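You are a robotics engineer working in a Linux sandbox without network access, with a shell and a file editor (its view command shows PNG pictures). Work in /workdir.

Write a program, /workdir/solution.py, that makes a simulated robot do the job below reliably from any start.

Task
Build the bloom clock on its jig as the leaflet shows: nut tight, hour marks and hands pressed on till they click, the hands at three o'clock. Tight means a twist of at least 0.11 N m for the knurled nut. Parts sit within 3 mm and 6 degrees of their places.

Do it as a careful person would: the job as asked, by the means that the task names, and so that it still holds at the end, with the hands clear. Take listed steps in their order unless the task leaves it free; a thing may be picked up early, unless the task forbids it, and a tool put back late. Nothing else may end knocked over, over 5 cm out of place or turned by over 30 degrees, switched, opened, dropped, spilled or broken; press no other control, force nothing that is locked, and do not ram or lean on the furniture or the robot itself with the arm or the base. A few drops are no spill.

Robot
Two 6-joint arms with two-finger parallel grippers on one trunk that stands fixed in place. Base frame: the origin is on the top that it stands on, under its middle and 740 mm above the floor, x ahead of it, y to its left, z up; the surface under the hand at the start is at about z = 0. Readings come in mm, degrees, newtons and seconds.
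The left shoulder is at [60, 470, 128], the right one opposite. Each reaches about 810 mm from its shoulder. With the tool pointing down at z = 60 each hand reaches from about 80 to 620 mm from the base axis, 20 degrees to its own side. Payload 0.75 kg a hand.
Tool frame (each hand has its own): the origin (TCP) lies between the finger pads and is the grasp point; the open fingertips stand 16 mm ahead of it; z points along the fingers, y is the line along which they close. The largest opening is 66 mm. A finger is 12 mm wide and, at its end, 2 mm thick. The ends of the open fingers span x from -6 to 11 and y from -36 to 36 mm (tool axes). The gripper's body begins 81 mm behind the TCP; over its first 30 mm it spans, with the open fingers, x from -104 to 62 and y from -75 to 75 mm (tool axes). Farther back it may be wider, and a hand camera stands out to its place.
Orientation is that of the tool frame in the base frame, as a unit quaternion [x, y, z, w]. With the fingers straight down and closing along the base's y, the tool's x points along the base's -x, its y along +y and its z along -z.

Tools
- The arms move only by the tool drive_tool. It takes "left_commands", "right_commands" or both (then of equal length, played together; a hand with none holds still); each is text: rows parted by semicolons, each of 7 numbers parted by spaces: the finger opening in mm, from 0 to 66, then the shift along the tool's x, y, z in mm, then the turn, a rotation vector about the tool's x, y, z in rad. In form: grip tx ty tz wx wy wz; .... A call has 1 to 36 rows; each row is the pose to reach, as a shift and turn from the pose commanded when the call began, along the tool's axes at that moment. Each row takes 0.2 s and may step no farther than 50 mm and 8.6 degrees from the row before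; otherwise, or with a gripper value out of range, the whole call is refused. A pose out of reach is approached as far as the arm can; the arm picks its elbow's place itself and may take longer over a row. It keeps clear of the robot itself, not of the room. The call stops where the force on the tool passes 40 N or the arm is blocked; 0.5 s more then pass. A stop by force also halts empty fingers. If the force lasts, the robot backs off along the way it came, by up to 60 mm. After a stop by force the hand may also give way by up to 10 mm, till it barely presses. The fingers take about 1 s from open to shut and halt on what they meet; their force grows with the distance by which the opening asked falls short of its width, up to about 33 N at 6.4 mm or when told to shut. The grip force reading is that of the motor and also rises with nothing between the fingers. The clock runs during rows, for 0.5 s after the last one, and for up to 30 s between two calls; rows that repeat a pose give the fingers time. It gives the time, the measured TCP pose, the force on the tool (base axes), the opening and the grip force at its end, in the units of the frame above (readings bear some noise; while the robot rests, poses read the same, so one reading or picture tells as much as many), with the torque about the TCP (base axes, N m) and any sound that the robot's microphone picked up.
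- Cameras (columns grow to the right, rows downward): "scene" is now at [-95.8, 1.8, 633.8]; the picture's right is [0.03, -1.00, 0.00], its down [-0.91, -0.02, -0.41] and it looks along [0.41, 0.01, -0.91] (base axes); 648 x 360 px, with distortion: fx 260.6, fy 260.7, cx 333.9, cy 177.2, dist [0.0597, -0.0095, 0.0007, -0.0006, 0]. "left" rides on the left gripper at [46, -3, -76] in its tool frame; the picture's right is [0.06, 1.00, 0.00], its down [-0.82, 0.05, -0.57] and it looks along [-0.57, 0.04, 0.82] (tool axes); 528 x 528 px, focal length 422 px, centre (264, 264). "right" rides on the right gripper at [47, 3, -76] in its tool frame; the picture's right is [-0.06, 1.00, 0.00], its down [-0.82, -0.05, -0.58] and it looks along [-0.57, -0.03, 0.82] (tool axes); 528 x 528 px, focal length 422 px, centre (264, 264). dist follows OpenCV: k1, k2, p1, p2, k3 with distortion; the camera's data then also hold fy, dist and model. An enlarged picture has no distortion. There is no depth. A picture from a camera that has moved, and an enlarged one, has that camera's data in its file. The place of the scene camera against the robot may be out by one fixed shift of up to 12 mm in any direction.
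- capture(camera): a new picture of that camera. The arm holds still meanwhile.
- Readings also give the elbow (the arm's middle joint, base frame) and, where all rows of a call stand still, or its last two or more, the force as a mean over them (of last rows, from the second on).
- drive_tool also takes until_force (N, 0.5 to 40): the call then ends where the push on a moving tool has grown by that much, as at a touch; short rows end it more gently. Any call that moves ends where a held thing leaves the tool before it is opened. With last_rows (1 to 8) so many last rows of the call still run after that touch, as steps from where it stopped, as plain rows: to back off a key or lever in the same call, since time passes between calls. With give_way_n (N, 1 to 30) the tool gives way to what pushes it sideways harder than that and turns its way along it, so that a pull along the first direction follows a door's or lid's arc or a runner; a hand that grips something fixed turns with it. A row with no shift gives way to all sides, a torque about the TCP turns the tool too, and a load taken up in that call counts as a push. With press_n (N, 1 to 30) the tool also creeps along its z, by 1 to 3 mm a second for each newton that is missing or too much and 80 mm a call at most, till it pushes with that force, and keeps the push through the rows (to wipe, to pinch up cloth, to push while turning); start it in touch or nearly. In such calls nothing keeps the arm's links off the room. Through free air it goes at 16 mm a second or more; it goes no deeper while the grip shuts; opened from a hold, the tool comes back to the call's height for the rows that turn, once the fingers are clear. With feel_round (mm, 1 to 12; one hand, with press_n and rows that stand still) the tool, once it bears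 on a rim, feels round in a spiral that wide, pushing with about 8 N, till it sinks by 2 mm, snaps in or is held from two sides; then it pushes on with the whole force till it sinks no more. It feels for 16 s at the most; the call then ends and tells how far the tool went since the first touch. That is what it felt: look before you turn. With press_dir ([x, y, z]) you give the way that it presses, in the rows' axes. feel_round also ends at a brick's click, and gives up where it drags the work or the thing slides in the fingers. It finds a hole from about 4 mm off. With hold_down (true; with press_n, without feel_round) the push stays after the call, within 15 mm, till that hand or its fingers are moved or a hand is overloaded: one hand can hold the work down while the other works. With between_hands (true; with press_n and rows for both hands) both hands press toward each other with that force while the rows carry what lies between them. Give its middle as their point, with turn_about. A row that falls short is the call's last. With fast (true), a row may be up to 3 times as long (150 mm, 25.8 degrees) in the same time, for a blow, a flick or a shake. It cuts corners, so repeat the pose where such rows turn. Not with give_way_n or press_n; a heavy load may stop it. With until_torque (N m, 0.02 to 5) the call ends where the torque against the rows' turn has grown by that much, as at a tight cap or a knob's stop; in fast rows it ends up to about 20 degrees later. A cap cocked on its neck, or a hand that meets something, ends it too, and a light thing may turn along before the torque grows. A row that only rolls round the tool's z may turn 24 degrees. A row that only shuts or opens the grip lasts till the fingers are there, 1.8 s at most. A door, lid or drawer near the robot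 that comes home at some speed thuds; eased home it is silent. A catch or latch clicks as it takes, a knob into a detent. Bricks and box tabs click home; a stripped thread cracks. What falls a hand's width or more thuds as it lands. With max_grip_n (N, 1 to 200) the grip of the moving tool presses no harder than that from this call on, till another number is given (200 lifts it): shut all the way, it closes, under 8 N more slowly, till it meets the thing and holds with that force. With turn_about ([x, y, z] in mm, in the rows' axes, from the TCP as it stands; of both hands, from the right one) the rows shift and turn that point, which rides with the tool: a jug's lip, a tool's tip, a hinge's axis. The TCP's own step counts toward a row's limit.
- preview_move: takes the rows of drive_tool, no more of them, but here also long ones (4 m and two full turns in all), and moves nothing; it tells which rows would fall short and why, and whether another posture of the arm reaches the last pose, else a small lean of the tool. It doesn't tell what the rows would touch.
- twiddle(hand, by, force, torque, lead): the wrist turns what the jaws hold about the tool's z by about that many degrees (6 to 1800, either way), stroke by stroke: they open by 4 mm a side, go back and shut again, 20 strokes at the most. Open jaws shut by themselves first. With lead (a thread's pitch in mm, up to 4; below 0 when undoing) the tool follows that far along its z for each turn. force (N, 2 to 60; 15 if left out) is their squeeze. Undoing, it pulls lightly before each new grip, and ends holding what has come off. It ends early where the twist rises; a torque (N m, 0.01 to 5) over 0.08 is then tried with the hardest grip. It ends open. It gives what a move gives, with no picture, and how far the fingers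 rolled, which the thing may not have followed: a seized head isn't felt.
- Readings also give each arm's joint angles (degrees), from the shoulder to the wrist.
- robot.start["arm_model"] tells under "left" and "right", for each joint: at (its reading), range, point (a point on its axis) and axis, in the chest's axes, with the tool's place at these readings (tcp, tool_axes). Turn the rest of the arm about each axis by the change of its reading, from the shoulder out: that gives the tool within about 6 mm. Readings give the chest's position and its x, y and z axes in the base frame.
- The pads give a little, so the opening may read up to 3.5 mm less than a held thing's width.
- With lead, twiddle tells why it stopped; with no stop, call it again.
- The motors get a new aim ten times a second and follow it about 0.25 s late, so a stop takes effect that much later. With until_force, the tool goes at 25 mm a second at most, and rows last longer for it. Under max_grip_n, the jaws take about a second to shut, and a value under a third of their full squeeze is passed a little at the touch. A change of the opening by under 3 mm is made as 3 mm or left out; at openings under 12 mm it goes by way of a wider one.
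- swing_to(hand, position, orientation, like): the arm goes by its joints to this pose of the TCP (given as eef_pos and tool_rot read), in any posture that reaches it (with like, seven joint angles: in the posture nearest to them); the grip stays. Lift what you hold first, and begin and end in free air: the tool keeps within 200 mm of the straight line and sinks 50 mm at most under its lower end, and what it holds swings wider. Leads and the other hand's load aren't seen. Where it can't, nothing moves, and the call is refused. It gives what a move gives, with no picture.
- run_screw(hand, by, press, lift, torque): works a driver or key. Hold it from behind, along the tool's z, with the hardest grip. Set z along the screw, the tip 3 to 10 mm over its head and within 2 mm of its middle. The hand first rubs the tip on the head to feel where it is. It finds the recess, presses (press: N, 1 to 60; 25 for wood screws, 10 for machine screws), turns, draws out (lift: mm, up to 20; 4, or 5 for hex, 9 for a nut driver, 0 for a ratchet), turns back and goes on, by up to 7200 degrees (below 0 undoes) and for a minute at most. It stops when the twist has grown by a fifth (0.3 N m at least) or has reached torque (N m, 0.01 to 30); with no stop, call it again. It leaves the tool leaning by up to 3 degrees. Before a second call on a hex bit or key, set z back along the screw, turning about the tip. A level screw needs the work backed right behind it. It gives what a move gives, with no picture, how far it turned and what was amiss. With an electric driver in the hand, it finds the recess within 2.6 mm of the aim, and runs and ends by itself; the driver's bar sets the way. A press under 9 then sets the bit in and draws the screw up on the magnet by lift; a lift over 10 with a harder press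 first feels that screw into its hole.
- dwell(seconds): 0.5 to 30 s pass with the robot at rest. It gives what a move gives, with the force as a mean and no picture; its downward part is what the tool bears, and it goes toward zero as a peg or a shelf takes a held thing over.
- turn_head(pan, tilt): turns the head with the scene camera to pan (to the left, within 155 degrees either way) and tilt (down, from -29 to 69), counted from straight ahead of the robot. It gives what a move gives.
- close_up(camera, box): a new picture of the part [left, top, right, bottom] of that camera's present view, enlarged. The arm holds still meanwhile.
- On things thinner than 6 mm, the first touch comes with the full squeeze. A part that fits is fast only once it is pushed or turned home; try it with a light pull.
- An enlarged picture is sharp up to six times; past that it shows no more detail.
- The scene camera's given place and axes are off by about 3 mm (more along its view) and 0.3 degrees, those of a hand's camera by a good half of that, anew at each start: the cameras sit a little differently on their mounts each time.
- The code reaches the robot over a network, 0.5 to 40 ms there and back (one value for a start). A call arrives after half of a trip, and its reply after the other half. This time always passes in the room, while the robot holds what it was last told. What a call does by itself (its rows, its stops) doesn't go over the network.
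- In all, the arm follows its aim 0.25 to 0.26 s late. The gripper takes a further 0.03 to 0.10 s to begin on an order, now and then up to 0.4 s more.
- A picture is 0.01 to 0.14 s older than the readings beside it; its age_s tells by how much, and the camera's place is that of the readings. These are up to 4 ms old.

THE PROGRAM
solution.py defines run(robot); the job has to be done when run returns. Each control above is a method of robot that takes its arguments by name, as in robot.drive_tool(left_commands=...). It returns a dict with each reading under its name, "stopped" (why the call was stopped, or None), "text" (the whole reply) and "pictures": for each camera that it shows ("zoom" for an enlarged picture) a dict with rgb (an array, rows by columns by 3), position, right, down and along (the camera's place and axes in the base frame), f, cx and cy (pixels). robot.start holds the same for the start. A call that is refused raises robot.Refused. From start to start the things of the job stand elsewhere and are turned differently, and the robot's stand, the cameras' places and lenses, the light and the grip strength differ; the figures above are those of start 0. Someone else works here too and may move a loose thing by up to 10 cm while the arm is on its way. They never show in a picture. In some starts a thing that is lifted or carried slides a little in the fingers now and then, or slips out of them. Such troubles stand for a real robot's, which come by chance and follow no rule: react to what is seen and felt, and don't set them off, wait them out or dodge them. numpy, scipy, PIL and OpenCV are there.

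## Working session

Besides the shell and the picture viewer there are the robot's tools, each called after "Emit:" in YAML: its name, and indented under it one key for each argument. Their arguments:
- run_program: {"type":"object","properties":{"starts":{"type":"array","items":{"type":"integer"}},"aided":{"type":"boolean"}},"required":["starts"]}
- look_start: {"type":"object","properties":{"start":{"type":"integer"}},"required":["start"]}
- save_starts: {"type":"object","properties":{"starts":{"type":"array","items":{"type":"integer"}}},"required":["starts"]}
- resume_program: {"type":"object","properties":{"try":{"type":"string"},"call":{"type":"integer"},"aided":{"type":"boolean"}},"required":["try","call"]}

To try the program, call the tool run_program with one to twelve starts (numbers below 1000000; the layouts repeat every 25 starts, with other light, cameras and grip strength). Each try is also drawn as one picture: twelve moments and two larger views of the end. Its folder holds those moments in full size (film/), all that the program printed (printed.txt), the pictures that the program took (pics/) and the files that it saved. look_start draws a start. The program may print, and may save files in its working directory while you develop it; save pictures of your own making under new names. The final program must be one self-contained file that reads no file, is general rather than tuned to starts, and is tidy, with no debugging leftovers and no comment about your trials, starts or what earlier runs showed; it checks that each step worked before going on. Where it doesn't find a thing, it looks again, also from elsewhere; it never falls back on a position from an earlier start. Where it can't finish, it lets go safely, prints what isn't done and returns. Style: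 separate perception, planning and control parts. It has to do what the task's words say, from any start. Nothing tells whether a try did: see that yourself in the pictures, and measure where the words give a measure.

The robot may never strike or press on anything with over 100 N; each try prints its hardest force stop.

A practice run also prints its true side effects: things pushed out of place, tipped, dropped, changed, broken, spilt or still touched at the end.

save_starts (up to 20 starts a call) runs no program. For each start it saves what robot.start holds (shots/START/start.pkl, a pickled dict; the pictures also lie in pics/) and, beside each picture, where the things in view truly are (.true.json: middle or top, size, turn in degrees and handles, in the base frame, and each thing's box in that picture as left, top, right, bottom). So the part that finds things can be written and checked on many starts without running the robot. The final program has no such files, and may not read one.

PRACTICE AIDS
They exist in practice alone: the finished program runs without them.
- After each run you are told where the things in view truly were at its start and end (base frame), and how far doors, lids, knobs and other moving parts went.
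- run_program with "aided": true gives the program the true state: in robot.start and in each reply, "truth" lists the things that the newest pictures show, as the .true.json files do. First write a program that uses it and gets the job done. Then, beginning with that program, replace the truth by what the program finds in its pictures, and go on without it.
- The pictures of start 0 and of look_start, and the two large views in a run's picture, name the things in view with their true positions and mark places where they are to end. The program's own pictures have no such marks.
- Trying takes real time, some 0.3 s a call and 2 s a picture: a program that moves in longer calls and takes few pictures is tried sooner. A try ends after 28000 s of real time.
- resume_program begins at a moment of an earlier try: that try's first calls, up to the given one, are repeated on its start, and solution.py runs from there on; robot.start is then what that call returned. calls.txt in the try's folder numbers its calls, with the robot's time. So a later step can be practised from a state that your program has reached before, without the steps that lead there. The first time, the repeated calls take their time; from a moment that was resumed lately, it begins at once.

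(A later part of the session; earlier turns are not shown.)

```bash
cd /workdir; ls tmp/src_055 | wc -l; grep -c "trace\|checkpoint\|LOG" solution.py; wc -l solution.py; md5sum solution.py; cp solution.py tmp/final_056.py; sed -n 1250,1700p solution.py
```

```text
20
0
2988 solution.py
6cdee52233af842d918e33faf4988fb0  solution.py
# Planning: what stands where, and how near an arm comes to it
# ======================================================================================

class Solid:
    """A convex obstacle: all that lies behind some planes and, given a radius, within that of its frame's z."""

    def __init__(self, frame, planes, radius=None, margin=0.0):
        self.back, self.planes, self.radius, self.margin = inverse(frame), np.array(planes, float), radius, margin

    @classmethod
    def box(cls, frame, low, high, margin=0.0):
        return cls(frame, np.c_[np.r_[-np.eye(3), np.eye(3)], np.r_[np.negative(low), high]], None, margin)

    @classmethod
    def drum(cls, frame, radius, bottom, top, margin=0.0):
        return cls(frame, [[0, 0, -1, -bottom], [0, 0, 1, top]], radius, margin)

    def distance(self, points):
        local = apply(self.back, points)
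        beyond = local @ self.planes[:, :3].T - self.planes[:, 3]
        if self.radius is not None:
            beyond = np.c_[beyond, np.hypot(local[:, 0], local[:, 1]) - self.radius]
        return np.sqrt((np.maximum(beyond, 0) ** 2).sum(1)) + np.minimum(beyond.max(1), 0) - self.margin


def part_solids(part, margin=0.0):
    solids = [Solid.drum(part.frame, max(radius for radius, _ in piece), piece[0][1], piece[-1][1], margin)
              for piece in PIECES[part.kind]]
    if part.kind == "movement":
        solids.append(Solid.box(part.frame, *CASE_BOX, margin))
    if part.kind in BLADE_LENGTH:
        solids.append(Solid.box(part.frame, (0, -5, 0), (BLADE_LENGTH[part.kind], 5, 1.5), margin))
    return solids


def box_skin(low, high, step):
    """Points on the surface of a box."""
    lines = [np.linspace(a, b, int((b - a) / step) + 2) for a, b in zip(low, high)]
    points = np.array(list(product(*lines)))
    return points[np.any((points == low) | (points == high), axis=1)]


@lru_cache(maxsize=None)
def hand_balls(opening):
    """Balls (x, y, z, radius) that stand for a hand; the radii also allow for errors in its turn."""
    balls = [np.c_[skin, np.full(len(skin), 5.0)] for skin in (box_skin(*box, 15) for box in HAND_BOXES)]
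    for height in (0, 3, 6, 10, 15, 21, 28, 36, 44, 52, 61, 70, 80, 92):
        least, most, inner, outer = (np.interp(height, FINGER[:, 0], column) for column in FINGER.T[1:])
        section = np.unique(box_skin((least, inner, 0), (most, outer, 0), 5 + height / 8), axis=0)
        for side in (-1, 1):
            balls.append(np.c_[section[:, 0], side * (section[:, 1] + opening / 2),
                               np.tile([FINGERTIP_Z - height, 0.05 * height], (len(section), 1))])
    return np.concatenate(balls)


def part_balls(part):
    """Balls that stand for a part that is carried."""
    points = [circle(radius, height, 8) for piece in PIECES[part.kind] for radius, height in piece]
    if part.kind == "movement":
        points.append(box_skin(*CASE_BOX, 9))
    if part.kind in BLADE_LENGTH:
        points.append(box_skin((0, -4, 0), (BLADE_LENGTH[part.kind], 4, 1), 6))
    points = apply(part.frame, np.concatenate(points))
    return np.c_[points, np.zeros(len(points))]


class Bench:
    """What is known of the table and the things on it."""

    def __init__(self):
        self.leaflet = self.jig = self.board = self.face = self.face_rest = None
        self.loose = []
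        self.examined = []
        self.fitted = []

    def replace(self, old, new):
        """Puts a closer measure of a loose part, or nothing, in the place of an older one."""
        self.loose = [part for part in self.loose if part is not old and (new is None or not same_part(part, new))]
        if new is not None:
            self.loose.append(new)
            self.examined.append(new)

    def note_face(self, face):
        """Where the face is seen on its stand, that tells the stand's place too."""
        self.face = face
        if abs(face[2, 3] - FACE_THICKNESS - FACE_REST_TOP) < 6:
            self.face_rest = pose(face[:3, 3] * [1, 1, 0])

    def is_examined(self, part):
        return any(part is other for other in self.examined)

    def lacks(self, kind):
        """Whether the clock still lacks a part of this kind, of whatever size."""
        return sum(family(part.kind) == family(kind) for part in self.fitted) < KIT[family(kind)]

    def is_fitted(self, part):
        return any(part.kind == other.kind and np.linalg.norm(middle_of(part) - middle_of(other)) < 6 for other in self.fitted)

    def on_board(self, point, inset=0.0):
        return self.board is not None and np.all(np.abs(apply(inverse(self.board), point)[:2]) < np.subtract(BOARD_HALF, inset))

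    def on_face(self, point, inset=0.0):
        return self.face is not None and flat_distance(point, self.face[:3, 3]) < FACE_RADIUS - inset

    def on_jig(self, point, inset=0.0):
        return self.jig is not None and flat_distance(point, self.jig[:3, 3]) < JIG_RADIUS - inset

    def on_nest(self, point, inset=0.0):
        return self.jig is not None and np.all(np.abs(apply(inverse(self.jig), point)[:2]) < NEST_OUTER - inset)

    def foot_under(self, view, pixel, rise):
        """The foot of a thing of which a pixel shows a point this high, on the first top that can bear it."""
        tops = [(NEST_FLOOR + CASE_TOP * bool(self.fitted), self.on_nest), (BOARD_TOP, self.on_board), (JIG_TOP, self.on_jig)]
        if self.face is not None:
            tops.insert(0, (self.face[2, 3], self.on_face))
        for height, bears in tops:
            if bears(view.on_plane(pixel, height + rise), 3):
                return view.on_plane(pixel, height + rise) - rise * UP
        return view.on_plane(pixel, rise) - rise * UP

    def may_lie_at(self, point):
        """Whether a loose part may lie here, in the open part of this work place."""
        return min(solid.distance(point[None] + 12 * UP)[0] + solid.margin for solid in self.room()) > 0

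    def room(self):
        """The robot's own feet, the bounds of the work place and the leaflet."""
        solids = [Solid.drum(pose(), 45, 0, 700, 10)]
        solids += [Solid.drum(pose(shoulder * [1, 1, 0]), radius, 0, top, 5) for shoulder in SHOULDER.values()
                   for radius, top in ((103, 20), (80, 165))]
        if self.jig is not None:
            solids += [Solid(self.jig, [[0, 1, 0, WALL_Y]], margin=10),
                       Solid(self.jig, [[0, -1, 0, -NEIGHBOUR_Y], [0, 0, 1, 25]], margin=5),
                       Solid(self.jig @ pose(NEIGHBOUR_LEAFLET), [[*rot_y(25) @ [-1, 0, 0], 0], [0, -1, 0, 0]], margin=5)]
        if self.leaflet is not None:
            solids.append(Solid(self.leaflet, [[*rot_y(LEAFLET_LEAN) @ [-1, 0, 0], 0], [0, 0, 1, LEAFLET_HEIGHT],
                                               [0, 1, 0, LEAFLET_HALF_WIDTH + 8], [0, -1, 0, LEAFLET_HALF_WIDTH + 8]], margin=5))
        return solids

    def solids(self, without=(), face=True):
        """All obstacles but some parts."""
        return self.things(without, face) + [Solid(pose(), [[0, 0, 1, 0]])]

    def things(self, without=(), face=True):
        """The same but for the table."""
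        solids = self.room()
        if self.jig is not None:
            solids += [Solid.drum(self.jig, JIG_RADIUS, 0, JIG_TOP),
                       Solid.box(self.jig, (-NEST_OUTER, -NEST_OUTER, 0), (NEST_OUTER, NEST_OUTER, NEST_TOP))]
            solids += [Solid.drum(self.jig @ pose(place), POST_RADIUS, 0, POST_TOP) for place in circle(POST_CIRCLE, 0, 6)]
        if self.board is not None:
            solids += [Solid.box(self.board, (-BOARD_HALF[0], -BOARD_HALF[1], 0), (*BOARD_HALF, BOARD_TOP)),
                       Solid.drum(self.board @ pose(BOARD_POST), 6, 0, WASHER_REST)]
        if self.face_rest is not None:
            solids.append(Solid.drum(self.face_rest, FACE_REST_RADIUS, 0, FACE_REST_TOP))
        if self.face is not None and face:
            solids.append(Solid.drum(self.face, FACE_RADIUS, -FACE_THICKNESS, 0))
        for parts, margin in ((self.loose, 1.5), (self.fitted, 0.0)):
            solids += [solid for part in parts if not any(part is other for other in without) for solid in part_solids(part, margin)]
        return solids


def clearance(solids, base, joints, opening, held=None, enough=30.0):
    """How near an arm comes to obstacles, counted up to what is enough; `held` is a part in its tool frame."""
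    elbow, wrist, tool = arm_chain(base, joints)
    balls = hand_balls(round(opening))
    if held is not None:
        balls = np.concatenate([balls, part_balls(held)])
    points = np.concatenate([apply(tool, balls[:, :3]), np.linspace(elbow, wrist, 8)])
    radii = np.r_[balls[:, 3], np.full(8, LINK_RADIUS)]
    # Only what comes near a few large balls round the hand has to be looked at closely.
    coarse = np.concatenate([apply(tool, [[0, 0, 0], [-15, 0, -110]]), np.linspace(elbow, wrist, 4)])
    sizes = np.array([100, 130, 90, 90, 90, 90])
    return min([enough] + [(solid.distance(points) - radii).min() for solid in solids
                           if (solid.distance(coarse) - sizes).min() < enough])


# ======================================================================================
# Planning: postures, ways and looks
# ======================================================================================

# About where a hand's camera is in the tool frame, and the way from there to the fingertips.
EYE = np.mean(list(CAMERA_PLACE.values()), 0)
SIGHT = unit(np.array([-43.0, 0.0, 89.0]))


def elbow_room(base, joints):
    """How much farther the back of the elbow may go toward the wall."""
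    return apply(base, rot_z(joints[0]) @ rot_y(joints[1]) @ (UPPER_ARM * UP))[1] - ELBOW_LEAST_Y


def posture(base, tool):
    """Joint angles for a tool pose, if they lie within the ranges that are used."""
    joints = joints_for(base, tool)
    usable = joints is not None and np.all((joints > JOINT_LOW) & (joints < JOINT_HIGH)) and elbow_room(base, joints) > 0
    return joints if usable else None


def strain(joints):
    """How awkward a posture is."""
    return max(0, 75 - joints[2]) / 8 + (joints[3] / 60) ** 2 + max(0, 45 - joints[4]) / 12 + (joints[5] / 110) ** 2


def by_cost(options, extra):
    """Of (cost, option) pairs, those that are possible, in the order of their cost once extra(option) is added."""
    queue = [(cost, index, False, option) for index, (cost, option) in enumerate(options)]
    heapify(queue)
    while queue and queue[0][0] < np.inf:
        cost, index, whole, option = heappop(queue)
        if whole:
            yield cost, option
        else:
            heappush(queue, (cost + extra(option), index, True, option))


def cheapest(options):
    return next(options, (np.inf, None))


def park_posture(base):
    """Where an arm waits, out of the scene camera's way."""
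    return posture(base, pose(base[:3, 3] * [1, 0.8, 0] + [240, 0, 300], TOOL_DOWN))


def raised(base, joints, height):
    """A posture lifted till the TCP is at least this high, and drawn in or out as far as that needs."""
    tool = tool_pose(base, joints)
    inward = -rot_z(joints[0])[:, 0]
    for pull in sorted(range(-200, 200, 20), key=abs):
        result = posture(base, shifted(tool, max(0, height - tool[2, 3]) * UP + pull * inward))
        if result is not None:
            return result
    return joints


def leg_size(base, start, end):
    """How far the TCP goes and how far the tool turns between two postures, at the quickest rate on the way."""
    tools = [tool_pose(base, joints) for joints in np.linspace(start, end, 5)]
    steps = [inverse(before) @ after for before, after in zip(tools, tools[1:])]
    return (4 * max(np.linalg.norm(step[:3, 3]) for step in steps),
            4 * max(turn_size(step) for step in steps))


def gentle_shares(strides):
    """The share of a way that is done after each row, if it is so many full strides long and begins and ends gently."""
    count = int(strides) + 3
    paces = np.minimum(np.minimum(np.arange(count) + 1, count - np.arange(count)), 3)
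    return np.cumsum(paces) / paces.sum()


def plan_slide(base, start, goal, stride):
    """Postures, one for each row, that take the tool straight from one pose to another."""
    step = inverse(start) @ goal
    strides = max(np.linalg.norm(step[:3, 3]) / stride, turn_size(step) / 5)
    postures = [joints_for(base, blend(start, goal, share)) for share in gentle_shares(strides)]
    if any(joints is None for joints in postures):
        raise Trouble("a pose is out of reach")
    return postures


def fewest_joints(rates, miss, enough):
    """A change of one or two of the finer joints that makes up for a miss, given how each joint moves the point."""
    best = (np.inf, None)
    for chosen in ([], [0], [4], [3], [0, 4], [3, 4], [0, 3]):
        change = np.zeros(6)
        if chosen:
            change[chosen] = np.linalg.lstsq(rates[chosen].T, miss, rcond=None)[0]
        left = np.linalg.norm(miss - change @ rates)
        effort = np.abs(change) @ np.linalg.norm(rates, axis=1) / max(np.linalg.norm(miss), 1e-3)
        best = min(best, (100 * max(0, left - enough) + len(chosen) + effort + 0.4 * (3 in chosen), change), key=lambda pair: pair[0])
    return best[1]


def grow_way(free, start, goal, between):
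    """A free way, found by growing trees from both its ends toward each other and toward random postures."""
    chance, trees = np.random.default_rng(), [[[start]], [[goal]]]

    def grown(tree, aim):
        branch = min(tree, key=lambda branch: np.linalg.norm(branch[-1] - aim))
        for joints in np.linspace(branch[-1], aim, int(np.linalg.norm(aim - branch[-1]) / 10) + 2)[1:]:
            if not free(branch[-1], joints):
                break
            branch = branch + [joints]
            tree.append(branch)
        return branch

    for turn in range(400):
        aim = chance.dirichlet(np.full(3, 0.3)) @ [start, goal, between] + chance.normal(0, [8, 12, 12, 15, 15, 15])
        one = grown(trees[turn % 2], np.clip(aim, JOINT_LOW, JOINT_HIGH))
        other = grown(trees[1 - turn % 2], one[-1])
        if np.allclose(one[-1], other[-1]):
            return other + one[::-1] if turn % 2 else one + other[::-1]
    raise NoWay("there is no free way")


def plan_way(solids, base, start, goal, opening, held=None, keep=25.0):
    """Postures between which an arm can go straight, as low as it keeps clear. The ends may lie nearer to things."""
    ends = [(tool_pose(base, joints)[:3, 3], clearance(solids, base, joints, opening, held, keep)) for joints in (start, goal)]
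    least_room = min(elbow_room(base, start), 0) - 3

    def free(before, after, growth=0.08):
        length, turn = leg_size(base, before, after)
        for joints in np.linspace(before, after, int(length / 15 + turn / 8) + 2):
            place = tool_pose(base, joints)[:3, 3]
            need = min(keep, *(gap - 1 + growth * np.linalg.norm(place - end) for end, gap in ends))
            if elbow_room(base, joints) < least_room or clearance(solids, base, joints, opening, held, keep) < need:
                return False
        return True

    def drawn_back(joints, distance):
        result = posture(base, backed(tool_pose(base, joints), distance))
        return joints if result is None else result

    for growth, (first, last) in product((0.15, 0.03), product((0, 45), repeat=2)):
        out, back = drawn_back(start, first), drawn_back(goal, last)
        for middle, height in product(([], [park_posture(base)]), (0, 60, 100, 130, 170, 230, 300)):
            way = [start, out, raised(base, out, height), *middle, raised(base, back, height), back, goal]
            way = way[:1] + [after for before, after in zip(way, way[1:]) if np.abs(after - before).max() > 1e-3]
            if all(free(before, after, growth) for before, after in zip(way, way[1:])):
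                return way[1:]
    way, kept = grow_way(free, start, goal, park_posture(base)), [0]
    while kept[-1] < len(way) - 1:
        here = kept[-1]
        kept.append(next((index for index in range(len(way) - 1, here + 1, -1) if free(way[here], way[index])), here + 1))
    return [way[index] for index in kept[1:]]


def looking(target, distance, turn):
    """The tool pose with this turn whose camera has a point in line with the fingertips."""
    return pose(target - turn @ (EYE + distance * SIGHT), turn)


def in_sight(solids, eye, point, radius):
    """Whether a ball round a point can be seen, but for what is right next to it."""
    span = np.linalg.norm(eye - point)
    steps = np.arange(2 * radius + 6, span, 4.0)
    line = point + steps[:, None] * (eye - point) / span
    return all(np.all(solid.distance(line) > radius * (1 - steps / span)) for solid in solids)


def merged(bench, found, eye):
    """The loose parts, from those found in a new picture and those known before; a tipped nut may not show in one."""
    solids, parts = bench.solids(bench.loose), list(found)
    for old in bench.loose:
        near = [new for new in parts if same_part(new, old)]
        hidden = not in_sight(solids, eye, middle_of(old) + 3 * UP, 0) or not in_sight(solids, eye + [0, 0, -40], middle_of(old), 0)
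        if near and bench.is_examined(old) or hidden or old.kind == "nut" and tilt_of(old.frame) > 15:
            parts = [new for new in parts if not any(new is other for other in near)] + [old]
    return parts


def plan_looks(solids, base, target, distance, opening, avoid=(), best_pitch=0):
    """Tool poses, with their costs, from which the hand's camera sees a point, from other sides than those to be avoided."""
    def hindrance(tool):
        free = in_sight(solids, apply(tool, EYE), target, 8) and clearance(solids, base, posture(base, tool), opening) > 15
        return 0 if free else np.inf

    options = []
    for yaw, pitch in product(range(-165, 181, 15), (0, -15, 15, -30, 30)):
        tool = looking(target, distance, tool_turn(yaw, pitch))
        joints = posture(base, tool)
        if joints is not None and all(angle_between(tool[:3, :3] @ SIGHT, sight) > 20 for sight in avoid):
            options.append((strain(joints) + abs(pitch - best_pitch) / 20, tool))
    return by_cost(options, hindrance)


def plan_face_looks(solids, base, face, count, keep):
    """Postures from which a hand's camera sees the face, as unlike each other as may be; an easy one comes first."""
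    options, outward = [], heading(face[:3, 3] - base[:3, 3])
    for distance, bearing, slant, roll in product((230, 330, 450, 600), (-50, -20, 0, 20, 50),
                                                  (10, 30, 45, 57), (-100, -45, 0, 45, 100)):
        turn = tool_turn(outward + bearing + roll)
        turn = swing_onto(turn @ SIGHT, rot_z(outward + bearing) @ rot_y(-slant) @ -UP) @ turn
        joints = posture(base, looking(face[:3, 3], distance, turn))
        if joints is not None and joints[1] > -25 and clearance(solids, base, joints, WIDE_OPEN, None, keep + 1) > keep:
            options.append((strain(joints) + abs(distance - 330) / 50 + slant / 30, joints))
    chosen = [joints for _, joints in sorted(options, key=lambda option: option[0])[:1]]
    while 0 < len(chosen) < min(count, len(options)):
        chosen.append(max((joints for _, joints in options),
                          key=lambda joints: min(np.linalg.norm((joints - other) * [2, 2, 2, 1, 1.5, 0.6]) for other in chosen)))
    return chosen[:1] + sorted(chosen[1:], key=lambda joints: joints[5])


# ======================================================================================
# Planning: grasps and transfers
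# ======================================================================================

# How a part is to be taken: the tool's pose in the part's frame, and the fingers' opening on the way in.
Grasp = namedtuple("Grasp", "tool opening")
HOVER = 28.0
RELEASE = 8.0
# The ways in which a hand can lean to tip a part over.
TIPPINGS = [tool_turn(0, pitch) @ rot_x(roll) for pitch in range(-42, 50, 7) for roll in (-42, -33, 0, 33, 42)]


def round_corners(part):
    """Points on the edges of a part's round pieces."""
    return apply(part.frame, np.concatenate(bodies_of(part.kind)[:len(PIECES[part.kind])]))


def width_of(held):
    """How wide a part in the tool frame is between the fingers."""
    return np.ptp(round_corners(held)[:, 1])


def squared(held):
    """A round part in the tool frame, turned about its axis so that its y lies across the fingers."""
    if held.kind not in ROUND:
        return held
    return Part(held.kind, held.frame @ pose(rotation=rot_z(heading(held.frame[1]) - 90)))


def spins_of(frame):
    """The turns about a levelled frame's axis at which the fingers close about level."""
    return range(0, 360, 15) if abs(frame[2, 2]) > 0.8 else (0, 180)


def equivalents(kind, frame):
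    """The frames in which a part would sit the same."""
    spins = spins_of(frame) if kind in ROUND else range(0, 360, 90 if kind == "movement" else 360)
    return [frame @ pose(rotation=rot_z(spin)) for spin in spins]


def tool_on(kind, spin, pitch):
    """The tool's pose in a part's frame, with the fingertips as far down its sides as they may be."""
    grip, turn, slant = GRIPS[kind], tool_turn(spin, pitch), wrap(pitch, 180)
    if abs(slant) > 62:
        return pose(grip.middle * UP - turn @ (FINGERTIPS - 2 * UP), turn)
    aside = -2.6 if kind == "nut" and pitch == 0 else np.clip(-slant / 22, -2, 2)
    beyond = grip.middle - grip.lowest - (5 - abs(aside)) * abs(np.sin(np.radians(slant)))
    return pose((grip.middle + beyond * np.sign(turn[2, 2])) * UP - turn @ (FINGERTIPS + [aside, 0, 0]), turn)


def approach(tool):
    """The poses by which a hand comes to a grasp and leaves it."""
    return [backed(tool, distance) for distance in (0, 10, HOVER)] + [shifted(tool, HOVER * UP)]


def hover_over(tool, rise):
    """A pose this much higher, and shifted so that the hand's camera sees past what it holds."""
    sight = tool[:3, :3] @ SIGHT
    away = unit(tool[:3, 0] * [-1, -1, 0])
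    return shifted(tool, rise * UP + 21 * sight[2] ** 2 * away * (1 if sight @ away > -0.1 else -1))


def pose_cost(base, tool):
    """How awkward a tool pose is; infinite if it can't be had."""
    lean = angle_between(tool[:3, 2], -UP)
    joints = posture(base, tool) if lean < 61 else None
    return np.inf if joints is None else strain(joints) + (lean / 25) ** 2
```

Emit:
run_program:
  starts: [20,21,22,23,24,101,102,103,104,105,106,107]

```text
start 20: the program ran to its end; ended at 1246 s after 1111 calls; force stops 0; side effects: none; picture: runs/056_start20/film.png
truly, at the start (base frame, mm): clock movement middle [160.0, -237.0, 25.0], turned -79.0 degrees; rubber washer middle [403.0, -357.0, 23.0], turned -90.0 degrees; painted clock face middle [311.0, 179.0, 48.0], turned -93.0 degrees; knurled nut middle [206.0, -152.0, 5.0], turned -165.0 degrees; large hour mark middle [480.0, -101.0, 7.0], turned 16.0 degrees; small hour mark middle [294.0, -201.0, 7.0], turned 175.0 degrees; large hour mark middle [439.0, -247.0, 14.0], turned -90.0 degrees; small hour mark middle [367.0, -283.0, 14.0], turned -90.0 degrees; small hour mark middle [367.0, -319.0, 14.0], turned -90.0 degrees; large hour mark middle [546.0, -295.0, 7.0], turned 48.0 degrees; large hour mark middle [500.0, -309.0, 7.0], turned 19.0 degrees; small hour mark middle [403.0, -283.0, 14.0], turned -90.0 degrees; hour hand middle [179.0, -328.0, 4.0], turned -21.0 degrees; minute hand middle [402.0, -453.0, 4.0], turned 174.0 degrees; oak frame strip middle [362.0, 463.0, 11.0], turned -179.0 degrees; oak frame strip middle [358.0, 515.0, 11.0], turned 0.0 degrees
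truly, at the end (base frame, mm): painted clock face middle [359.0, -60.0, 62.0], turned -91.0 degrees; knurled nut middle [359.0, -60.0, 69.0], turned -179.0 degrees; large hour mark middle [358.0, -134.0, 67.0], turned 75.0 degrees; small hour mark middle [323.0, 5.0, 67.0], turned -132.0 degrees; small hour mark middle [423.0, -98.0, 67.0], turned -46.0 degrees; large hour mark middle [285.0, -59.0, 67.0], turned -64.0 degrees; small hour mark middle [395.0, -125.0, 67.0], turned -78.0 degrees; small hour mark middle [294.0, -96.0, 67.0], turned -62.0 degrees; large hour mark middle [433.0, -61.0, 67.0], turned 46.0 degrees; small hour mark middle [397.0, 3.0, 67.0], turned -33.0 degrees; small hour mark middle [296.0, -22.0, 67.0], turned 160.0 degrees; large hour mark middle [361.0, 14.0, 67.0], turned 17.0 degrees; small hour mark middle [321.0, -123.0, 67.0], turned -61.0 degrees; small hour mark middle [424.0, -24.0, 67.0], turned -58.0 degrees; hour hand middle [358.0, -80.0, 79.0], turned -90.0 degrees; minute hand middle [388.0, -60.0, 87.0], turned -90.0 degrees
washer: an arm was stopped: stopped in row 8 (right hand): the held thing left the tool; the commanded pose is now the measured one
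washer: an arm was stopped: stopped in row 18 (right hand): the held thing left the tool; the commanded pose is now the measured one
washer: the washer is not between the fingers
The clock is built.

start 21: the program ran to its end; ended at 1171 s after 987 calls; force stops 0; side effects: none; picture: runs/056_start21/film.png
truly, at the start (base frame, mm): clock movement middle [120.0, -124.0, 25.0], turned 122.0 degrees; rubber washer middle [353.0, -357.0, 23.0], turned -90.0 degrees; painted clock face middle [292.0, 134.0, 48.0], turned -90.0 degrees; knurled nut middle [122.0, -241.0, 5.0], turned 144.0 degrees; large hour mark middle [417.0, -198.0, 8.0], turned -1.0 degrees; small hour mark middle [317.0, -211.0, 14.0], turned -90.0 degrees; small hour mark middle [277.0, -280.0, 7.0], turned 43.0 degrees; large hour mark middle [261.0, -216.0, 7.0], turned 20.0 degrees; small hour mark middle [238.0, -369.0, 7.0], turned -99.0 degrees; small hour mark middle [317.0, -319.0, 14.0], turned -90.0 degrees; large hour mark middle [417.0, -144.0, 7.0], turned 117.0 degrees; large hour mark middle [389.0, -319.0, 14.0], turned -90.0 degrees; hour hand middle [224.0, -317.0, 4.0], turned -146.0 degrees; minute hand middle [317.0, -502.0, 4.0], turned 76.0 degrees; oak frame strip middle [312.0, 463.0, 11.0], turned -179.0 degrees; oak frame strip middle [308.0, 515.0, 11.0], turned 0.0 degrees
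truly, at the end (base frame, mm): painted clock face middle [309.0, -60.0, 62.0], turned -89.0 degrees; knurled nut middle [309.0, -60.0, 69.0], turned 127.0 degrees; large hour mark middle [308.0, 14.0, 67.0], turned 61.0 degrees; small hour mark middle [347.0, -124.0, 67.0], turned -88.0 degrees; small hour mark middle [373.0, -96.0, 67.0], turned 60.0 degrees; large hour mark middle [310.0, -134.0, 67.0], turned 22.0 degrees; small hour mark middle [271.0, 3.0, 67.0], turned -67.0 degrees; small hour mark middle [244.0, -24.0, 67.0], turned -58.0 degrees; large hour mark middle [383.0, -59.0, 67.0], turned 178.0 degrees; small hour mark middle [372.0, -22.0, 67.0], turned 57.0 degrees; small hour mark middle [273.0, -125.0, 67.0], turned -59.0 degrees; large hour mark middle [235.0, -61.0, 67.0], turned -58.0 degrees; small hour mark middle [245.0, -98.0, 67.0], turned -105.0 degrees; small hour mark middle [345.0, 4.0, 67.0], turned 161.0 degrees; hour hand middle [309.0, -80.0, 79.0], turned -90.0 degrees; minute hand middle [338.0, -60.0, 87.0], turned -89.0 degrees
The clock is built.

start 22: the program ran to its end; ended at 1132 s after 999 calls; force stops 0; side effects: none; picture: runs/056_start22/film.png
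truly, at the start (base frame, mm): clock movement middle [127.0, -196.0, 25.0], turned -140.0 degrees; rubber washer middle [335.0, -376.0, 23.0], turned -90.0 degrees; painted clock face middle [390.0, 168.0, 48.0], turned -97.0 degrees; knurled nut middle [206.0, -165.0, 5.0], turned 142.0 degrees; large hour mark middle [416.0, -174.0, 7.0], turned -36.0 degrees; small hour mark middle [298.0, -230.0, 14.0], turned -90.0 degrees; small hour mark middle [298.0, -266.0, 14.0], turned -90.0 degrees; large hour mark middle [496.0, -122.0, 7.0], turned -117.0 degrees; small hour mark middle [298.0, -302.0, 14.0], turned -90.0 degrees; small hour mark middle [298.0, -338.0, 14.0], turned -90.0 degrees; large hour mark middle [370.0, -302.0, 14.0], turned -90.0 degrees; large hour mark middle [547.0, -312.0, 7.0], turned -14.0 degrees; hour hand middle [98.0, -296.0, 4.0], turned -144.0 degrees; minute hand middle [359.0, -420.0, 4.0], turned -90.0 degrees; oak frame strip middle [312.0, 463.0, 11.0], turned -179.0 degrees; oak frame strip middle [308.0, 515.0, 11.0], turned 0.0 degrees
truly, at the end (base frame, mm): painted clock face middle [307.0, -60.0, 62.0], turned -89.0 degrees; knurled nut middle [308.0, -60.0, 69.0], turned 128.0 degrees; large hour mark middle [233.0, -61.0, 67.0], turned -19.0 degrees; small hour mark middle [345.0, -124.0, 67.0], turned -89.0 degrees; small hour mark middle [271.0, -125.0, 67.0], turned -74.0 degrees; large hour mark middle [306.0, 14.0, 67.0], turned -102.0 degrees; small hour mark middle [243.0, -98.0, 67.0], turned -59.0 degrees; small hour mark middle [242.0, -24.0, 67.0], turned -44.0 degrees; large hour mark middle [308.0, -134.0, 67.0], turned -59.0 degrees; small hour mark middle [371.0, -22.0, 67.0], turned 9.0 degrees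; small hour mark middle [343.0, 4.0, 67.0], turned 68.0 degrees; large hour mark middle [381.0, -59.0, 67.0], turned -43.0 degrees; small hour mark middle [372.0, -96.0, 67.0], turned -78.0 degrees; small hour mark middle [269.0, 3.0, 67.0], turned -26.0 degrees; hour hand middle [308.0, -80.0, 79.0], turned -90.0 degrees; minute hand middle [337.0, -60.0, 87.0], turned -90.0 degrees
The clock is built.

start 23: the program ran to its end; ended at 2213 s after 1622 calls; force stops 0; side effects: none; picture: runs/056_start23/film.png
truly, at the start (base frame, mm): clock movement middle [162.0, -142.0, 25.0], turned 5.0 degrees; rubber washer middle [408.0, -421.0, 23.0], turned -95.0 degrees; painted clock face middle [307.0, 114.0, 48.0], turned -99.0 degrees; knurled nut middle [279.0, -262.0, 5.0], turned 157.0 degrees; large hour mark middle [444.0, -214.0, 7.0], turned 172.0 degrees; small hour mark middle [409.0, -219.0, 7.0], turned -94.0 degrees; large hour mark middle [453.0, -314.0, 14.0], turned -95.0 degrees; small hour mark middle [154.0, -302.0, 7.0], turned 71.0 degrees; large hour mark middle [450.0, -350.0, 14.0], turned -95.0 degrees; small hour mark middle [237.0, -245.0, 7.0], turned -93.0 degrees; large hour mark middle [447.0, -386.0, 14.0], turned -95.0 degrees; small hour mark middle [411.0, -383.0, 14.0], turned -95.0 degrees; hour hand middle [138.0, -360.0, 4.0], turned -25.0 degrees; minute hand middle [185.0, -494.0, 4.0], turned -35.0 degrees; oak frame strip middle [358.0, 465.0, 11.0], turned 0.0 degrees; oak frame strip middle [362.0, 413.0, 11.0], turned -179.0 degrees
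truly, at the end (base frame, mm): painted clock face middle [357.0, -111.0, 62.0], turned -92.0 degrees; knurled nut middle [358.0, -110.0, 69.0], turned 163.0 degrees; large hour mark middle [360.0, -37.0, 67.0], turned -100.0 degrees; small hour mark middle [393.0, -176.0, 67.0], turned -121.0 degrees; large hour mark middle [284.0, -108.0, 67.0], turned -66.0 degrees; small hour mark middle [322.0, -45.0, 67.0], turned 132.0 degrees; small hour mark middle [292.0, -146.0, 67.0], turned 70.0 degrees; large hour mark middle [355.0, -185.0, 67.0], turned -81.0 degrees; small hour mark middle [319.0, -174.0, 67.0], turned -95.0 degrees; large hour mark middle [431.0, -113.0, 67.0], turned -37.0 degrees; small hour mark middle [295.0, -72.0, 67.0], turned -45.0 degrees; hour hand middle [358.0, -130.0, 79.0], turned -90.0 degrees; minute hand middle [185.0, -494.0, 4.0], turned -35.0 degrees; oak frame strip middle [358.0, 361.0, 11.0], turned -1.0 degrees; oak frame strip middle [362.0, 413.0, 11.0], turned -179.0 degrees; oak frame strip middle [362.0, 309.0, 11.0], turned -180.0 degrees
nut: the nut is no longer where it was
minute hand: no minute hand can be taken
minute hand: no minute hand can be taken
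minute hand: no minute hand can be taken
minute hand: no minute hand can be taken
minute hand: no minute hand can be taken
minute hand: no minute hand can be taken
minute hand: no minute hand can be taken
minute hand: no minute hand can be taken
Not done: minute hand, looking the clock over

start 24: the program ran to its end; ended at 1145 s after 945 calls; force stops 0; side effects: none; picture: runs/056_start24/film.png
truly, at the start (base frame, mm): clock movement middle [256.0, -379.0, 25.0], turned 157.0 degrees; rubber washer middle [403.0, -407.0, 23.0], turned -90.0 degrees; painted clock face middle [425.0, 76.0, 48.0], turned -109.0 degrees; knurled nut middle [251.0, -262.0, 5.0], turned -180.0 degrees; large hour mark middle [496.0, -266.0, 7.0], turned -151.0 degrees; small hour mark middle [216.0, -162.0, 7.0], turned -103.0 degrees; large hour mark middle [502.0, -210.0, 7.0], turned -11.0 degrees; small hour mark middle [367.0, -333.0, 14.0], turned -90.0 degrees; small hour mark middle [367.0, -369.0, 14.0], turned -90.0 degrees; large hour mark middle [540.0, -224.0, 7.0], turned -171.0 degrees; small hour mark middle [385.0, -212.0, 6.0], turned 6.0 degrees; large hour mark middle [439.0, -369.0, 14.0], turned -90.0 degrees; small hour mark middle [403.0, -333.0, 14.0], turned -90.0 degrees; hour hand middle [74.0, -306.0, 4.0], turned -176.0 degrees; minute hand middle [288.0, -466.0, 4.0], turned 138.0 degrees; oak frame strip middle [358.0, 465.0, 11.0], turned 0.0 degrees
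truly, at the end (base frame, mm): painted clock face middle [357.0, -111.0, 62.0], turned -90.0 degrees; knurled nut middle [357.0, -111.0, 69.0], turned 167.0 degrees; large hour mark middle [283.0, -110.0, 67.0], turned -122.0 degrees; small hour mark middle [292.0, -147.0, 67.0], turned -80.0 degrees; small hour mark middle [420.0, -148.0, 67.0], turned -119.0 degrees; large hour mark middle [431.0, -111.0, 67.0], turned 6.0 degrees; small hour mark middle [393.0, -175.0, 67.0], turned -75.0 degrees; small hour mark middle [319.0, -175.0, 67.0], turned -60.0 degrees; large hour mark middle [357.0, -37.0, 67.0], turned -141.0 degrees; small hour mark middle [394.0, -47.0, 67.0], turned 130.0 degrees; small hour mark middle [421.0, -74.0, 67.0], turned 20.0 degrees; large hour mark middle [356.0, -185.0, 67.0], turned -60.0 degrees; small hour mark middle [293.0, -73.0, 67.0], turned -46.0 degrees; small hour mark middle [320.0, -46.0, 67.0], turned -98.0 degrees; hour hand middle [357.0, -131.0, 79.0], turned -90.0 degrees; minute hand middle [387.0, -111.0, 87.0], turned -90.0 degrees
The clock is built.

start 101: the program ran to its end; ended at 1218 s after 988 calls; force stops 0; side effects: none; picture: runs/056_start101/film.png
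truly, at the start (base frame, mm): clock movement middle [36.0, -197.0, 25.0], turned -160.0 degrees; rubber washer middle [353.0, -357.0, 23.0], turned -90.0 degrees; painted clock face middle [205.0, 142.0, 48.0], turned -56.0 degrees; knurled nut middle [173.0, -243.0, 5.0], turned 27.0 degrees; large hour mark middle [447.0, -119.0, 7.0], turned -62.0 degrees; small hour mark middle [262.0, -184.0, 7.0], turned -146.0 degrees; large hour mark middle [445.0, -179.0, 7.0], turned -120.0 degrees; small hour mark middle [317.0, -283.0, 14.0], turned -90.0 degrees; small hour mark middle [317.0, -319.0, 14.0], turned -90.0 degrees; large hour mark middle [460.0, -295.0, 7.0], turned 121.0 degrees; large hour mark middle [562.0, -337.0, 7.0], turned -180.0 degrees; small hour mark middle [353.0, -283.0, 14.0], turned -90.0 degrees; small hour mark middle [463.0, -350.0, 7.0], turned 152.0 degrees; hour hand middle [84.0, -278.0, 4.0], turned -109.0 degrees; minute hand middle [350.0, -457.0, 4.0], turned 176.0 degrees; oak frame strip middle [312.0, 463.0, 11.0], turned -179.0 degrees
truly, at the end (base frame, mm): painted clock face middle [308.0, -61.0, 62.0], turned -91.0 degrees; knurled nut middle [308.0, -61.0, 69.0], turned 22.0 degrees; large hour mark middle [309.0, 13.0, 67.0], turned -63.0 degrees; small hour mark middle [373.0, -24.0, 67.0], turned 165.0 degrees; small hour mark middle [244.0, -97.0, 67.0], turned -76.0 degrees; large hour mark middle [382.0, -62.0, 67.0], turned -91.0 degrees; small hour mark middle [245.0, -23.0, 67.0], turned -47.0 degrees; small hour mark middle [345.0, -125.0, 67.0], turned -75.0 degrees; large hour mark middle [307.0, -135.0, 67.0], turned 151.0 degrees; small hour mark middle [346.0, 3.0, 67.0], turned 120.0 degrees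; small hour mark middle [272.0, 4.0, 67.0], turned 72.0 degrees; large hour mark middle [234.0, -60.0, 67.0], turned 0.0 degrees; small hour mark middle [271.0, -124.0, 67.0], turned -61.0 degrees; small hour mark middle [372.0, -98.0, 67.0], turned -176.0 degrees; hour hand middle [307.0, -81.0, 79.0], turned -91.0 degrees; minute hand middle [337.0, -61.0, 87.0], turned -90.0 degrees
The clock is built.

start 102: the program ran to its end; ended at 1310 s after 1084 calls; force stops 0; side effects: none; picture: runs/056_start102/film.png
truly, at the start (base frame, mm): clock movement middle [414.0, 36.0, 25.0], turned -70.0 degrees; rubber washer middle [353.0, -357.0, 23.0], turned -90.0 degrees; painted clock face middle [304.0, 209.0, 48.0], turned -69.0 degrees; knurled nut middle [92.0, -225.0, 5.0], turned -154.0 degrees; large hour mark middle [405.0, -166.0, 7.0], turned 31.0 degrees; small hour mark middle [180.0, -190.0, 7.0], turned -84.0 degrees; small hour mark middle [317.0, -247.0, 14.0], turned -90.0 degrees; large hour mark middle [389.0, -247.0, 14.0], turned -90.0 degrees; small hour mark middle [153.0, -310.0, 7.0], turned 129.0 degrees; small hour mark middle [179.0, -375.0, 7.0], turned -74.0 degrees; large hour mark middle [389.0, -283.0, 14.0], turned -90.0 degrees; small hour mark middle [245.0, -208.0, 7.0], turned -110.0 degrees; small hour mark middle [268.0, -261.0, 7.0], turned -171.0 degrees; large hour mark middle [459.0, -382.0, 7.0], turned -31.0 degrees; small hour mark middle [353.0, -283.0, 14.0], turned -90.0 degrees; small hour mark middle [285.0, -294.0, 6.0], turned -92.0 degrees
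truly, at the end (base frame, mm): painted clock face middle [308.0, -60.0, 62.0], turned -92.0 degrees; knurled nut middle [307.0, -61.0, 69.0], turned -159.0 degrees; large hour mark middle [310.0, 14.0, 67.0], turned 46.0 degrees; small hour mark middle [371.0, -99.0, 67.0], turned -71.0 degrees; small hour mark middle [269.0, -123.0, 67.0], turned -100.0 degrees; large hour mark middle [234.0, -58.0, 67.0], turned -47.0 degrees; small hour mark middle [347.0, 3.0, 67.0], turned 50.0 degrees; small hour mark middle [273.0, 5.0, 67.0], turned 90.0 degrees; large hour mark middle [306.0, -134.0, 67.0], turned -77.0 degrees; small hour mark middle [245.0, -22.0, 67.0], turned -99.0 degrees; small hour mark middle [373.0, -25.0, 67.0], turned 106.0 degrees; large hour mark middle [382.0, -62.0, 67.0], turned 42.0 degrees; small hour mark middle [243.0, -96.0, 67.0], turned -63.0 degrees; small hour mark middle [343.0, -125.0, 67.0], turned -105.0 degrees; hour hand middle [307.0, -81.0, 79.0], turned -90.0 degrees; minute hand middle [337.0, -61.0, 87.0], turned -90.0 degrees
washer: an arm was stopped: stopped in row 14 (right hand): the held thing left the tool; the commanded pose is now the measured one
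washer: the washer does not go into its place
The clock is built.

start 103: the program ran to its end; ended at 1149 s after 1004 calls; force stops 0; side effects: none; picture: runs/056_start103/film.png
truly, at the start (base frame, mm): clock movement middle [188.0, -145.0, 25.0], turned -64.0 degrees; rubber washer middle [403.0, -357.0, 23.0], turned -90.0 degrees; painted clock face middle [311.0, 136.0, 48.0], turned -78.0 degrees; knurled nut middle [170.0, -266.0, 5.0], turned 155.0 degrees; large hour mark middle [484.0, -268.0, 7.0], turned -4.0 degrees; small hour mark middle [367.0, -247.0, 14.0], turned -90.0 degrees; large hour mark middle [439.0, -247.0, 14.0], turned -90.0 degrees; small hour mark middle [289.0, -257.0, 7.0], turned -180.0 degrees; large hour mark middle [485.0, -361.0, 7.0], turned 96.0 degrees; small hour mark middle [403.0, -247.0, 14.0], turned -90.0 degrees; large hour mark middle [439.0, -319.0, 14.0], turned -90.0 degrees; small hour mark middle [320.0, -194.0, 7.0], turned 43.0 degrees; small hour mark middle [403.0, -319.0, 14.0], turned -90.0 degrees; hour hand middle [211.0, -318.0, 4.0], turned -35.0 degrees; minute hand middle [231.0, -512.0, 4.0], turned -26.0 degrees; oak frame strip middle [362.0, 463.0, 11.0], turned -179.0 degrees
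truly, at the end (base frame, mm): painted clock face middle [358.0, -60.0, 62.0], turned -90.0 degrees; knurled nut middle [358.0, -60.0, 69.0], turned 144.0 degrees; large hour mark middle [358.0, 14.0, 67.0], turned 71.0 degrees; small hour mark middle [423.0, -23.0, 67.0], turned 49.0 degrees; small hour mark middle [395.0, -124.0, 67.0], turned -75.0 degrees; large hour mark middle [432.0, -60.0, 67.0], turned -31.0 degrees; small hour mark middle [422.0, -97.0, 67.0], turned 105.0 degrees; small hour mark middle [321.0, -124.0, 67.0], turned -165.0 degrees; large hour mark middle [358.0, -134.0, 67.0], turned 126.0 degrees; small hour mark middle [395.0, 4.0, 67.0], turned -122.0 degrees; small hour mark middle [294.0, -23.0, 67.0], turned -47.0 degrees; large hour mark middle [284.0, -60.0, 67.0], turned -45.0 degrees; small hour mark middle [321.0, 4.0, 67.0], turned 10.0 degrees; small hour mark middle [294.0, -97.0, 67.0], turned -60.0 degrees; hour hand middle [358.0, -80.0, 79.0], turned -90.0 degrees; minute hand middle [387.0, -60.0, 87.0], turned -91.0 degrees
The clock is built.

start 104: the program ran to its end; ended at 1142 s after 956 calls; force stops 0; side effects: none; picture: runs/056_start104/film.png
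truly, at the start (base frame, mm): clock movement middle [434.0, -3.0, 25.0], turned -58.0 degrees; rubber washer middle [392.0, -377.0, 23.0], turned -99.0 degrees; painted clock face middle [362.0, 171.0, 48.0], turned -94.0 degrees; knurled nut middle [188.0, -179.0, 5.0], turned -18.0 degrees; large hour mark middle [417.0, -175.0, 7.0], turned -107.0 degrees; small hour mark middle [233.0, -129.0, 7.0], turned -157.0 degrees; small hour mark middle [313.0, -171.0, 6.0], turned 9.0 degrees; large hour mark middle [444.0, -274.0, 14.0], turned -99.0 degrees; small hour mark middle [273.0, -236.0, 7.0], turned 1.0 degrees; small hour mark middle [362.0, -334.0, 14.0], turned -99.0 degrees; large hour mark middle [438.0, -309.0, 14.0], turned -99.0 degrees; small hour mark middle [186.0, -116.0, 7.0], turned 118.0 degrees; small hour mark middle [408.0, -268.0, 14.0], turned -99.0 degrees; large hour mark middle [433.0, -345.0, 14.0], turned -99.0 degrees; small hour mark middle [301.0, -294.0, 7.0], turned -27.0 degrees; small hour mark middle [185.0, -218.0, 7.0], turned 64.0 degrees
truly, at the end (base frame, mm): painted clock face middle [308.0, -60.0, 62.0], turned -91.0 degrees; knurled nut middle [309.0, -60.0, 69.0], turned -34.0 degrees; large hour mark middle [310.0, 14.0, 67.0], turned -95.0 degrees; small hour mark middle [346.0, 3.0, 67.0], turned -144.0 degrees; small hour mark middle [373.0, -24.0, 67.0], turned 61.0 degrees; large hour mark middle [382.0, -62.0, 67.0], turned -70.0 degrees; small hour mark middle [245.0, -22.0, 67.0], turned 29.0 degrees; small hour mark middle [270.0, -124.0, 67.0], turned -71.0 degrees; large hour mark middle [234.0, -59.0, 67.0], turned -55.0 degrees; small hour mark middle [272.0, 5.0, 67.0], turned 162.0 degrees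; small hour mark middle [371.0, -98.0, 67.0], turned -71.0 degrees; large hour mark middle [307.0, -134.0, 67.0], turned -70.0 degrees; small hour mark middle [344.0, -125.0, 67.0], turned -16.0 degrees; small hour mark middle [243.0, -96.0, 67.0], turned 61.0 degrees; hour hand middle [308.0, -80.0, 79.0], turned -91.0 degrees; minute hand middle [338.0, -60.0, 87.0], turned -90.0 degrees
The clock is built.

start 105: the program ran to its end; ended at 1184 s after 1016 calls; force stops 0; side effects: none; picture: runs/056_start105/film.png
truly, at the start (base frame, mm): clock movement middle [207.0, -222.0, 25.0], turned 57.0 degrees; rubber washer middle [353.0, -357.0, 23.0], turned -90.0 degrees; painted clock face middle [336.0, 132.0, 48.0], turned -79.0 degrees; knurled nut middle [216.0, -328.0, 5.0], turned -103.0 degrees; large hour mark middle [390.0, -183.0, 8.0], turned 37.0 degrees; small hour mark middle [317.0, -211.0, 14.0], turned -90.0 degrees; large hour mark middle [389.0, -247.0, 14.0], turned -90.0 degrees; small hour mark middle [317.0, -319.0, 14.0], turned -90.0 degrees; large hour mark middle [440.0, -235.0, 7.0], turned -5.0 degrees; small hour mark middle [425.0, -80.0, 7.0], turned -168.0 degrees; large hour mark middle [437.0, -327.0, 7.0], turned -46.0 degrees; small hour mark middle [353.0, -283.0, 14.0], turned -90.0 degrees; small hour mark middle [353.0, -319.0, 14.0], turned -90.0 degrees; hour hand middle [18.0, -290.0, 4.0], turned -149.0 degrees; minute hand middle [293.0, -467.0, 4.0], turned 100.0 degrees; oak frame strip middle [312.0, 463.0, 11.0], turned -179.0 degrees
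truly, at the end (base frame, mm): painted clock face middle [308.0, -60.0, 62.0], turned -90.0 degrees; knurled nut middle [308.0, -60.0, 69.0], turned -81.0 degrees; large hour mark middle [308.0, 14.0, 67.0], turned 61.0 degrees; small hour mark middle [345.0, 4.0, 67.0], turned -17.0 degrees; small hour mark middle [372.0, -23.0, 67.0], turned 134.0 degrees; large hour mark middle [234.0, -60.0, 67.0], turned -46.0 degrees; small hour mark middle [345.0, -124.0, 67.0], turned 99.0 degrees; small hour mark middle [372.0, -97.0, 67.0], turned -77.0 degrees; large hour mark middle [382.0, -60.0, 67.0], turned 9.0 degrees; small hour mark middle [244.0, -23.0, 67.0], turned -95.0 degrees; small hour mark middle [271.0, 4.0, 67.0], turned 59.0 degrees; large hour mark middle [308.0, -134.0, 67.0], turned 0.0 degrees; small hour mark middle [244.0, -97.0, 67.0], turned -60.0 degrees; small hour mark middle [271.0, -124.0, 67.0], turned -61.0 degrees; hour hand middle [307.0, -80.0, 79.0], turned -91.0 degrees; minute hand middle [337.0, -61.0, 87.0], turned -91.0 degrees
The clock is built.

start 106: the program ran to its end; ended at 1143 s after 967 calls; force stops 0; side effects: none; picture: runs/056_start106/film.png
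truly, at the start (base frame, mm): clock movement middle [183.0, -356.0, 25.0], turned -70.0 degrees; rubber washer middle [403.0, -407.0, 23.0], turned -90.0 degrees; painted clock face middle [403.0, 158.0, 48.0], turned -77.0 degrees; knurled nut middle [240.0, -239.0, 5.0], turned -91.0 degrees; large hour mark middle [503.0, -145.0, 7.0], turned 57.0 degrees; small hour mark middle [253.0, -192.0, 7.0], turned 171.0 degrees; small hour mark middle [309.0, -236.0, 7.0], turned -80.0 degrees; large hour mark middle [439.0, -297.0, 14.0], turned -90.0 degrees; small hour mark middle [335.0, -316.0, 6.0], turned 91.0 degrees; small hour mark middle [367.0, -369.0, 14.0], turned -90.0 degrees; large hour mark middle [512.0, -289.0, 7.0], turned -76.0 degrees; small hour mark middle [437.0, -260.0, 14.0], turned -164.0 degrees; small hour mark middle [493.0, -50.0, 7.0], turned -21.0 degrees; large hour mark middle [544.0, -376.0, 7.0], turned 50.0 degrees; small hour mark middle [403.0, -333.0, 14.0], turned -90.0 degrees; small hour mark middle [403.0, -369.0, 14.0], turned -90.0 degrees
truly, at the end (base frame, mm): painted clock face middle [357.0, -110.0, 62.0], turned -92.0 degrees; knurled nut middle [357.0, -110.0, 69.0], turned -111.0 degrees; large hour mark middle [431.0, -112.0, 67.0], turned 85.0 degrees; small hour mark middle [322.0, -45.0, 67.0], turned 167.0 degrees; small hour mark middle [422.0, -75.0, 67.0], turned -129.0 degrees; large hour mark middle [283.0, -108.0, 67.0], turned -62.0 degrees; small hour mark middle [318.0, -173.0, 67.0], turned -75.0 degrees; small hour mark middle [292.0, -145.0, 67.0], turned -45.0 degrees; large hour mark middle [359.0, -36.0, 67.0], turned -48.0 degrees; small hour mark middle [294.0, -71.0, 67.0], turned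 -136.0 degrees; small hour mark middle [396.0, -47.0, 67.0], turned 23.0 degrees; large hour mark middle [355.0, -184.0, 67.0], turned 77.0 degrees; small hour mark middle [420.0, -149.0, 67.0], turned -77.0 degrees; small hour mark middle [392.0, -175.0, 67.0], turned -62.0 degrees; hour hand middle [357.0, -130.0, 79.0], turned -92.0 degrees; minute hand middle [387.0, -111.0, 87.0], turned -91.0 degrees
washer: an arm was stopped: stopped in row 9 (right hand): the held thing left the tool; the commanded pose is now the measured one
The clock is built.

start 107: the program ran to its end; ended at 1229 s after 1039 calls; force stops 0; side effects: none; picture: runs/056_start107/film.png
truly, at the start (base frame, mm): clock movement middle [488.0, -173.0, 25.0], turned -78.0 degrees; rubber washer middle [403.0, -407.0, 23.0], turned -90.0 degrees; painted clock face middle [346.0, 81.0, 48.0], turned -92.0 degrees; knurled nut middle [175.0, -279.0, 5.0], turned -37.0 degrees; large hour mark middle [506.0, -285.0, 7.0], turned -97.0 degrees; small hour mark middle [367.0, -261.0, 14.0], turned -90.0 degrees; large hour mark middle [272.0, -196.0, 7.0], turned 148.0 degrees; small hour mark middle [318.0, -275.0, 7.0], turned -171.0 degrees; small hour mark middle [200.0, -427.0, 7.0], turned -81.0 degrees; small hour mark middle [403.0, -297.0, 14.0], turned -90.0 degrees; large hour mark middle [495.0, -359.0, 7.0], turned -16.0 degrees; small hour mark middle [251.0, -284.0, 7.0], turned 45.0 degrees; small hour mark middle [403.0, -369.0, 14.0], turned -90.0 degrees; hour hand middle [79.0, -330.0, 4.0], turned 116.0 degrees; minute hand middle [193.0, -504.0, 4.0], turned 155.0 degrees; oak frame strip middle [358.0, 465.0, 11.0], turned 0.0 degrees
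truly, at the end (base frame, mm): painted clock face middle [357.0, -110.0, 62.0], turned -89.0 degrees; knurled nut middle [357.0, -111.0, 69.0], turned -55.0 degrees; large hour mark middle [283.0, -112.0, 67.0], turned -48.0 degrees; small hour mark middle [422.0, -146.0, 67.0], turned -74.0 degrees; small hour mark middle [395.0, -174.0, 67.0], turned 35.0 degrees; large hour mark middle [431.0, -109.0, 67.0], turned 164.0 degrees; small hour mark middle [318.0, -47.0, 67.0], turned -138.0 degrees; small hour mark middle [392.0, -45.0, 67.0], turned -171.0 degrees; large hour mark middle [355.0, -36.0, 67.0], turned 110.0 degrees; small hour mark middle [420.0, -72.0, 67.0], turned 80.0 degrees; small hour mark middle [321.0, -175.0, 67.0], turned -74.0 degrees; large hour mark middle [359.0, -184.0, 67.0], turned 15.0 degrees; small hour mark middle [294.0, -149.0, 67.0], turned 61.0 degrees; small hour mark middle [292.0, -75.0, 67.0], turned -44.0 degrees; hour hand middle [358.0, -131.0, 79.0], turned -89.0 degrees; minute hand middle [387.0, -111.0, 87.0], turned -90.0 degrees
The clock is built.
```

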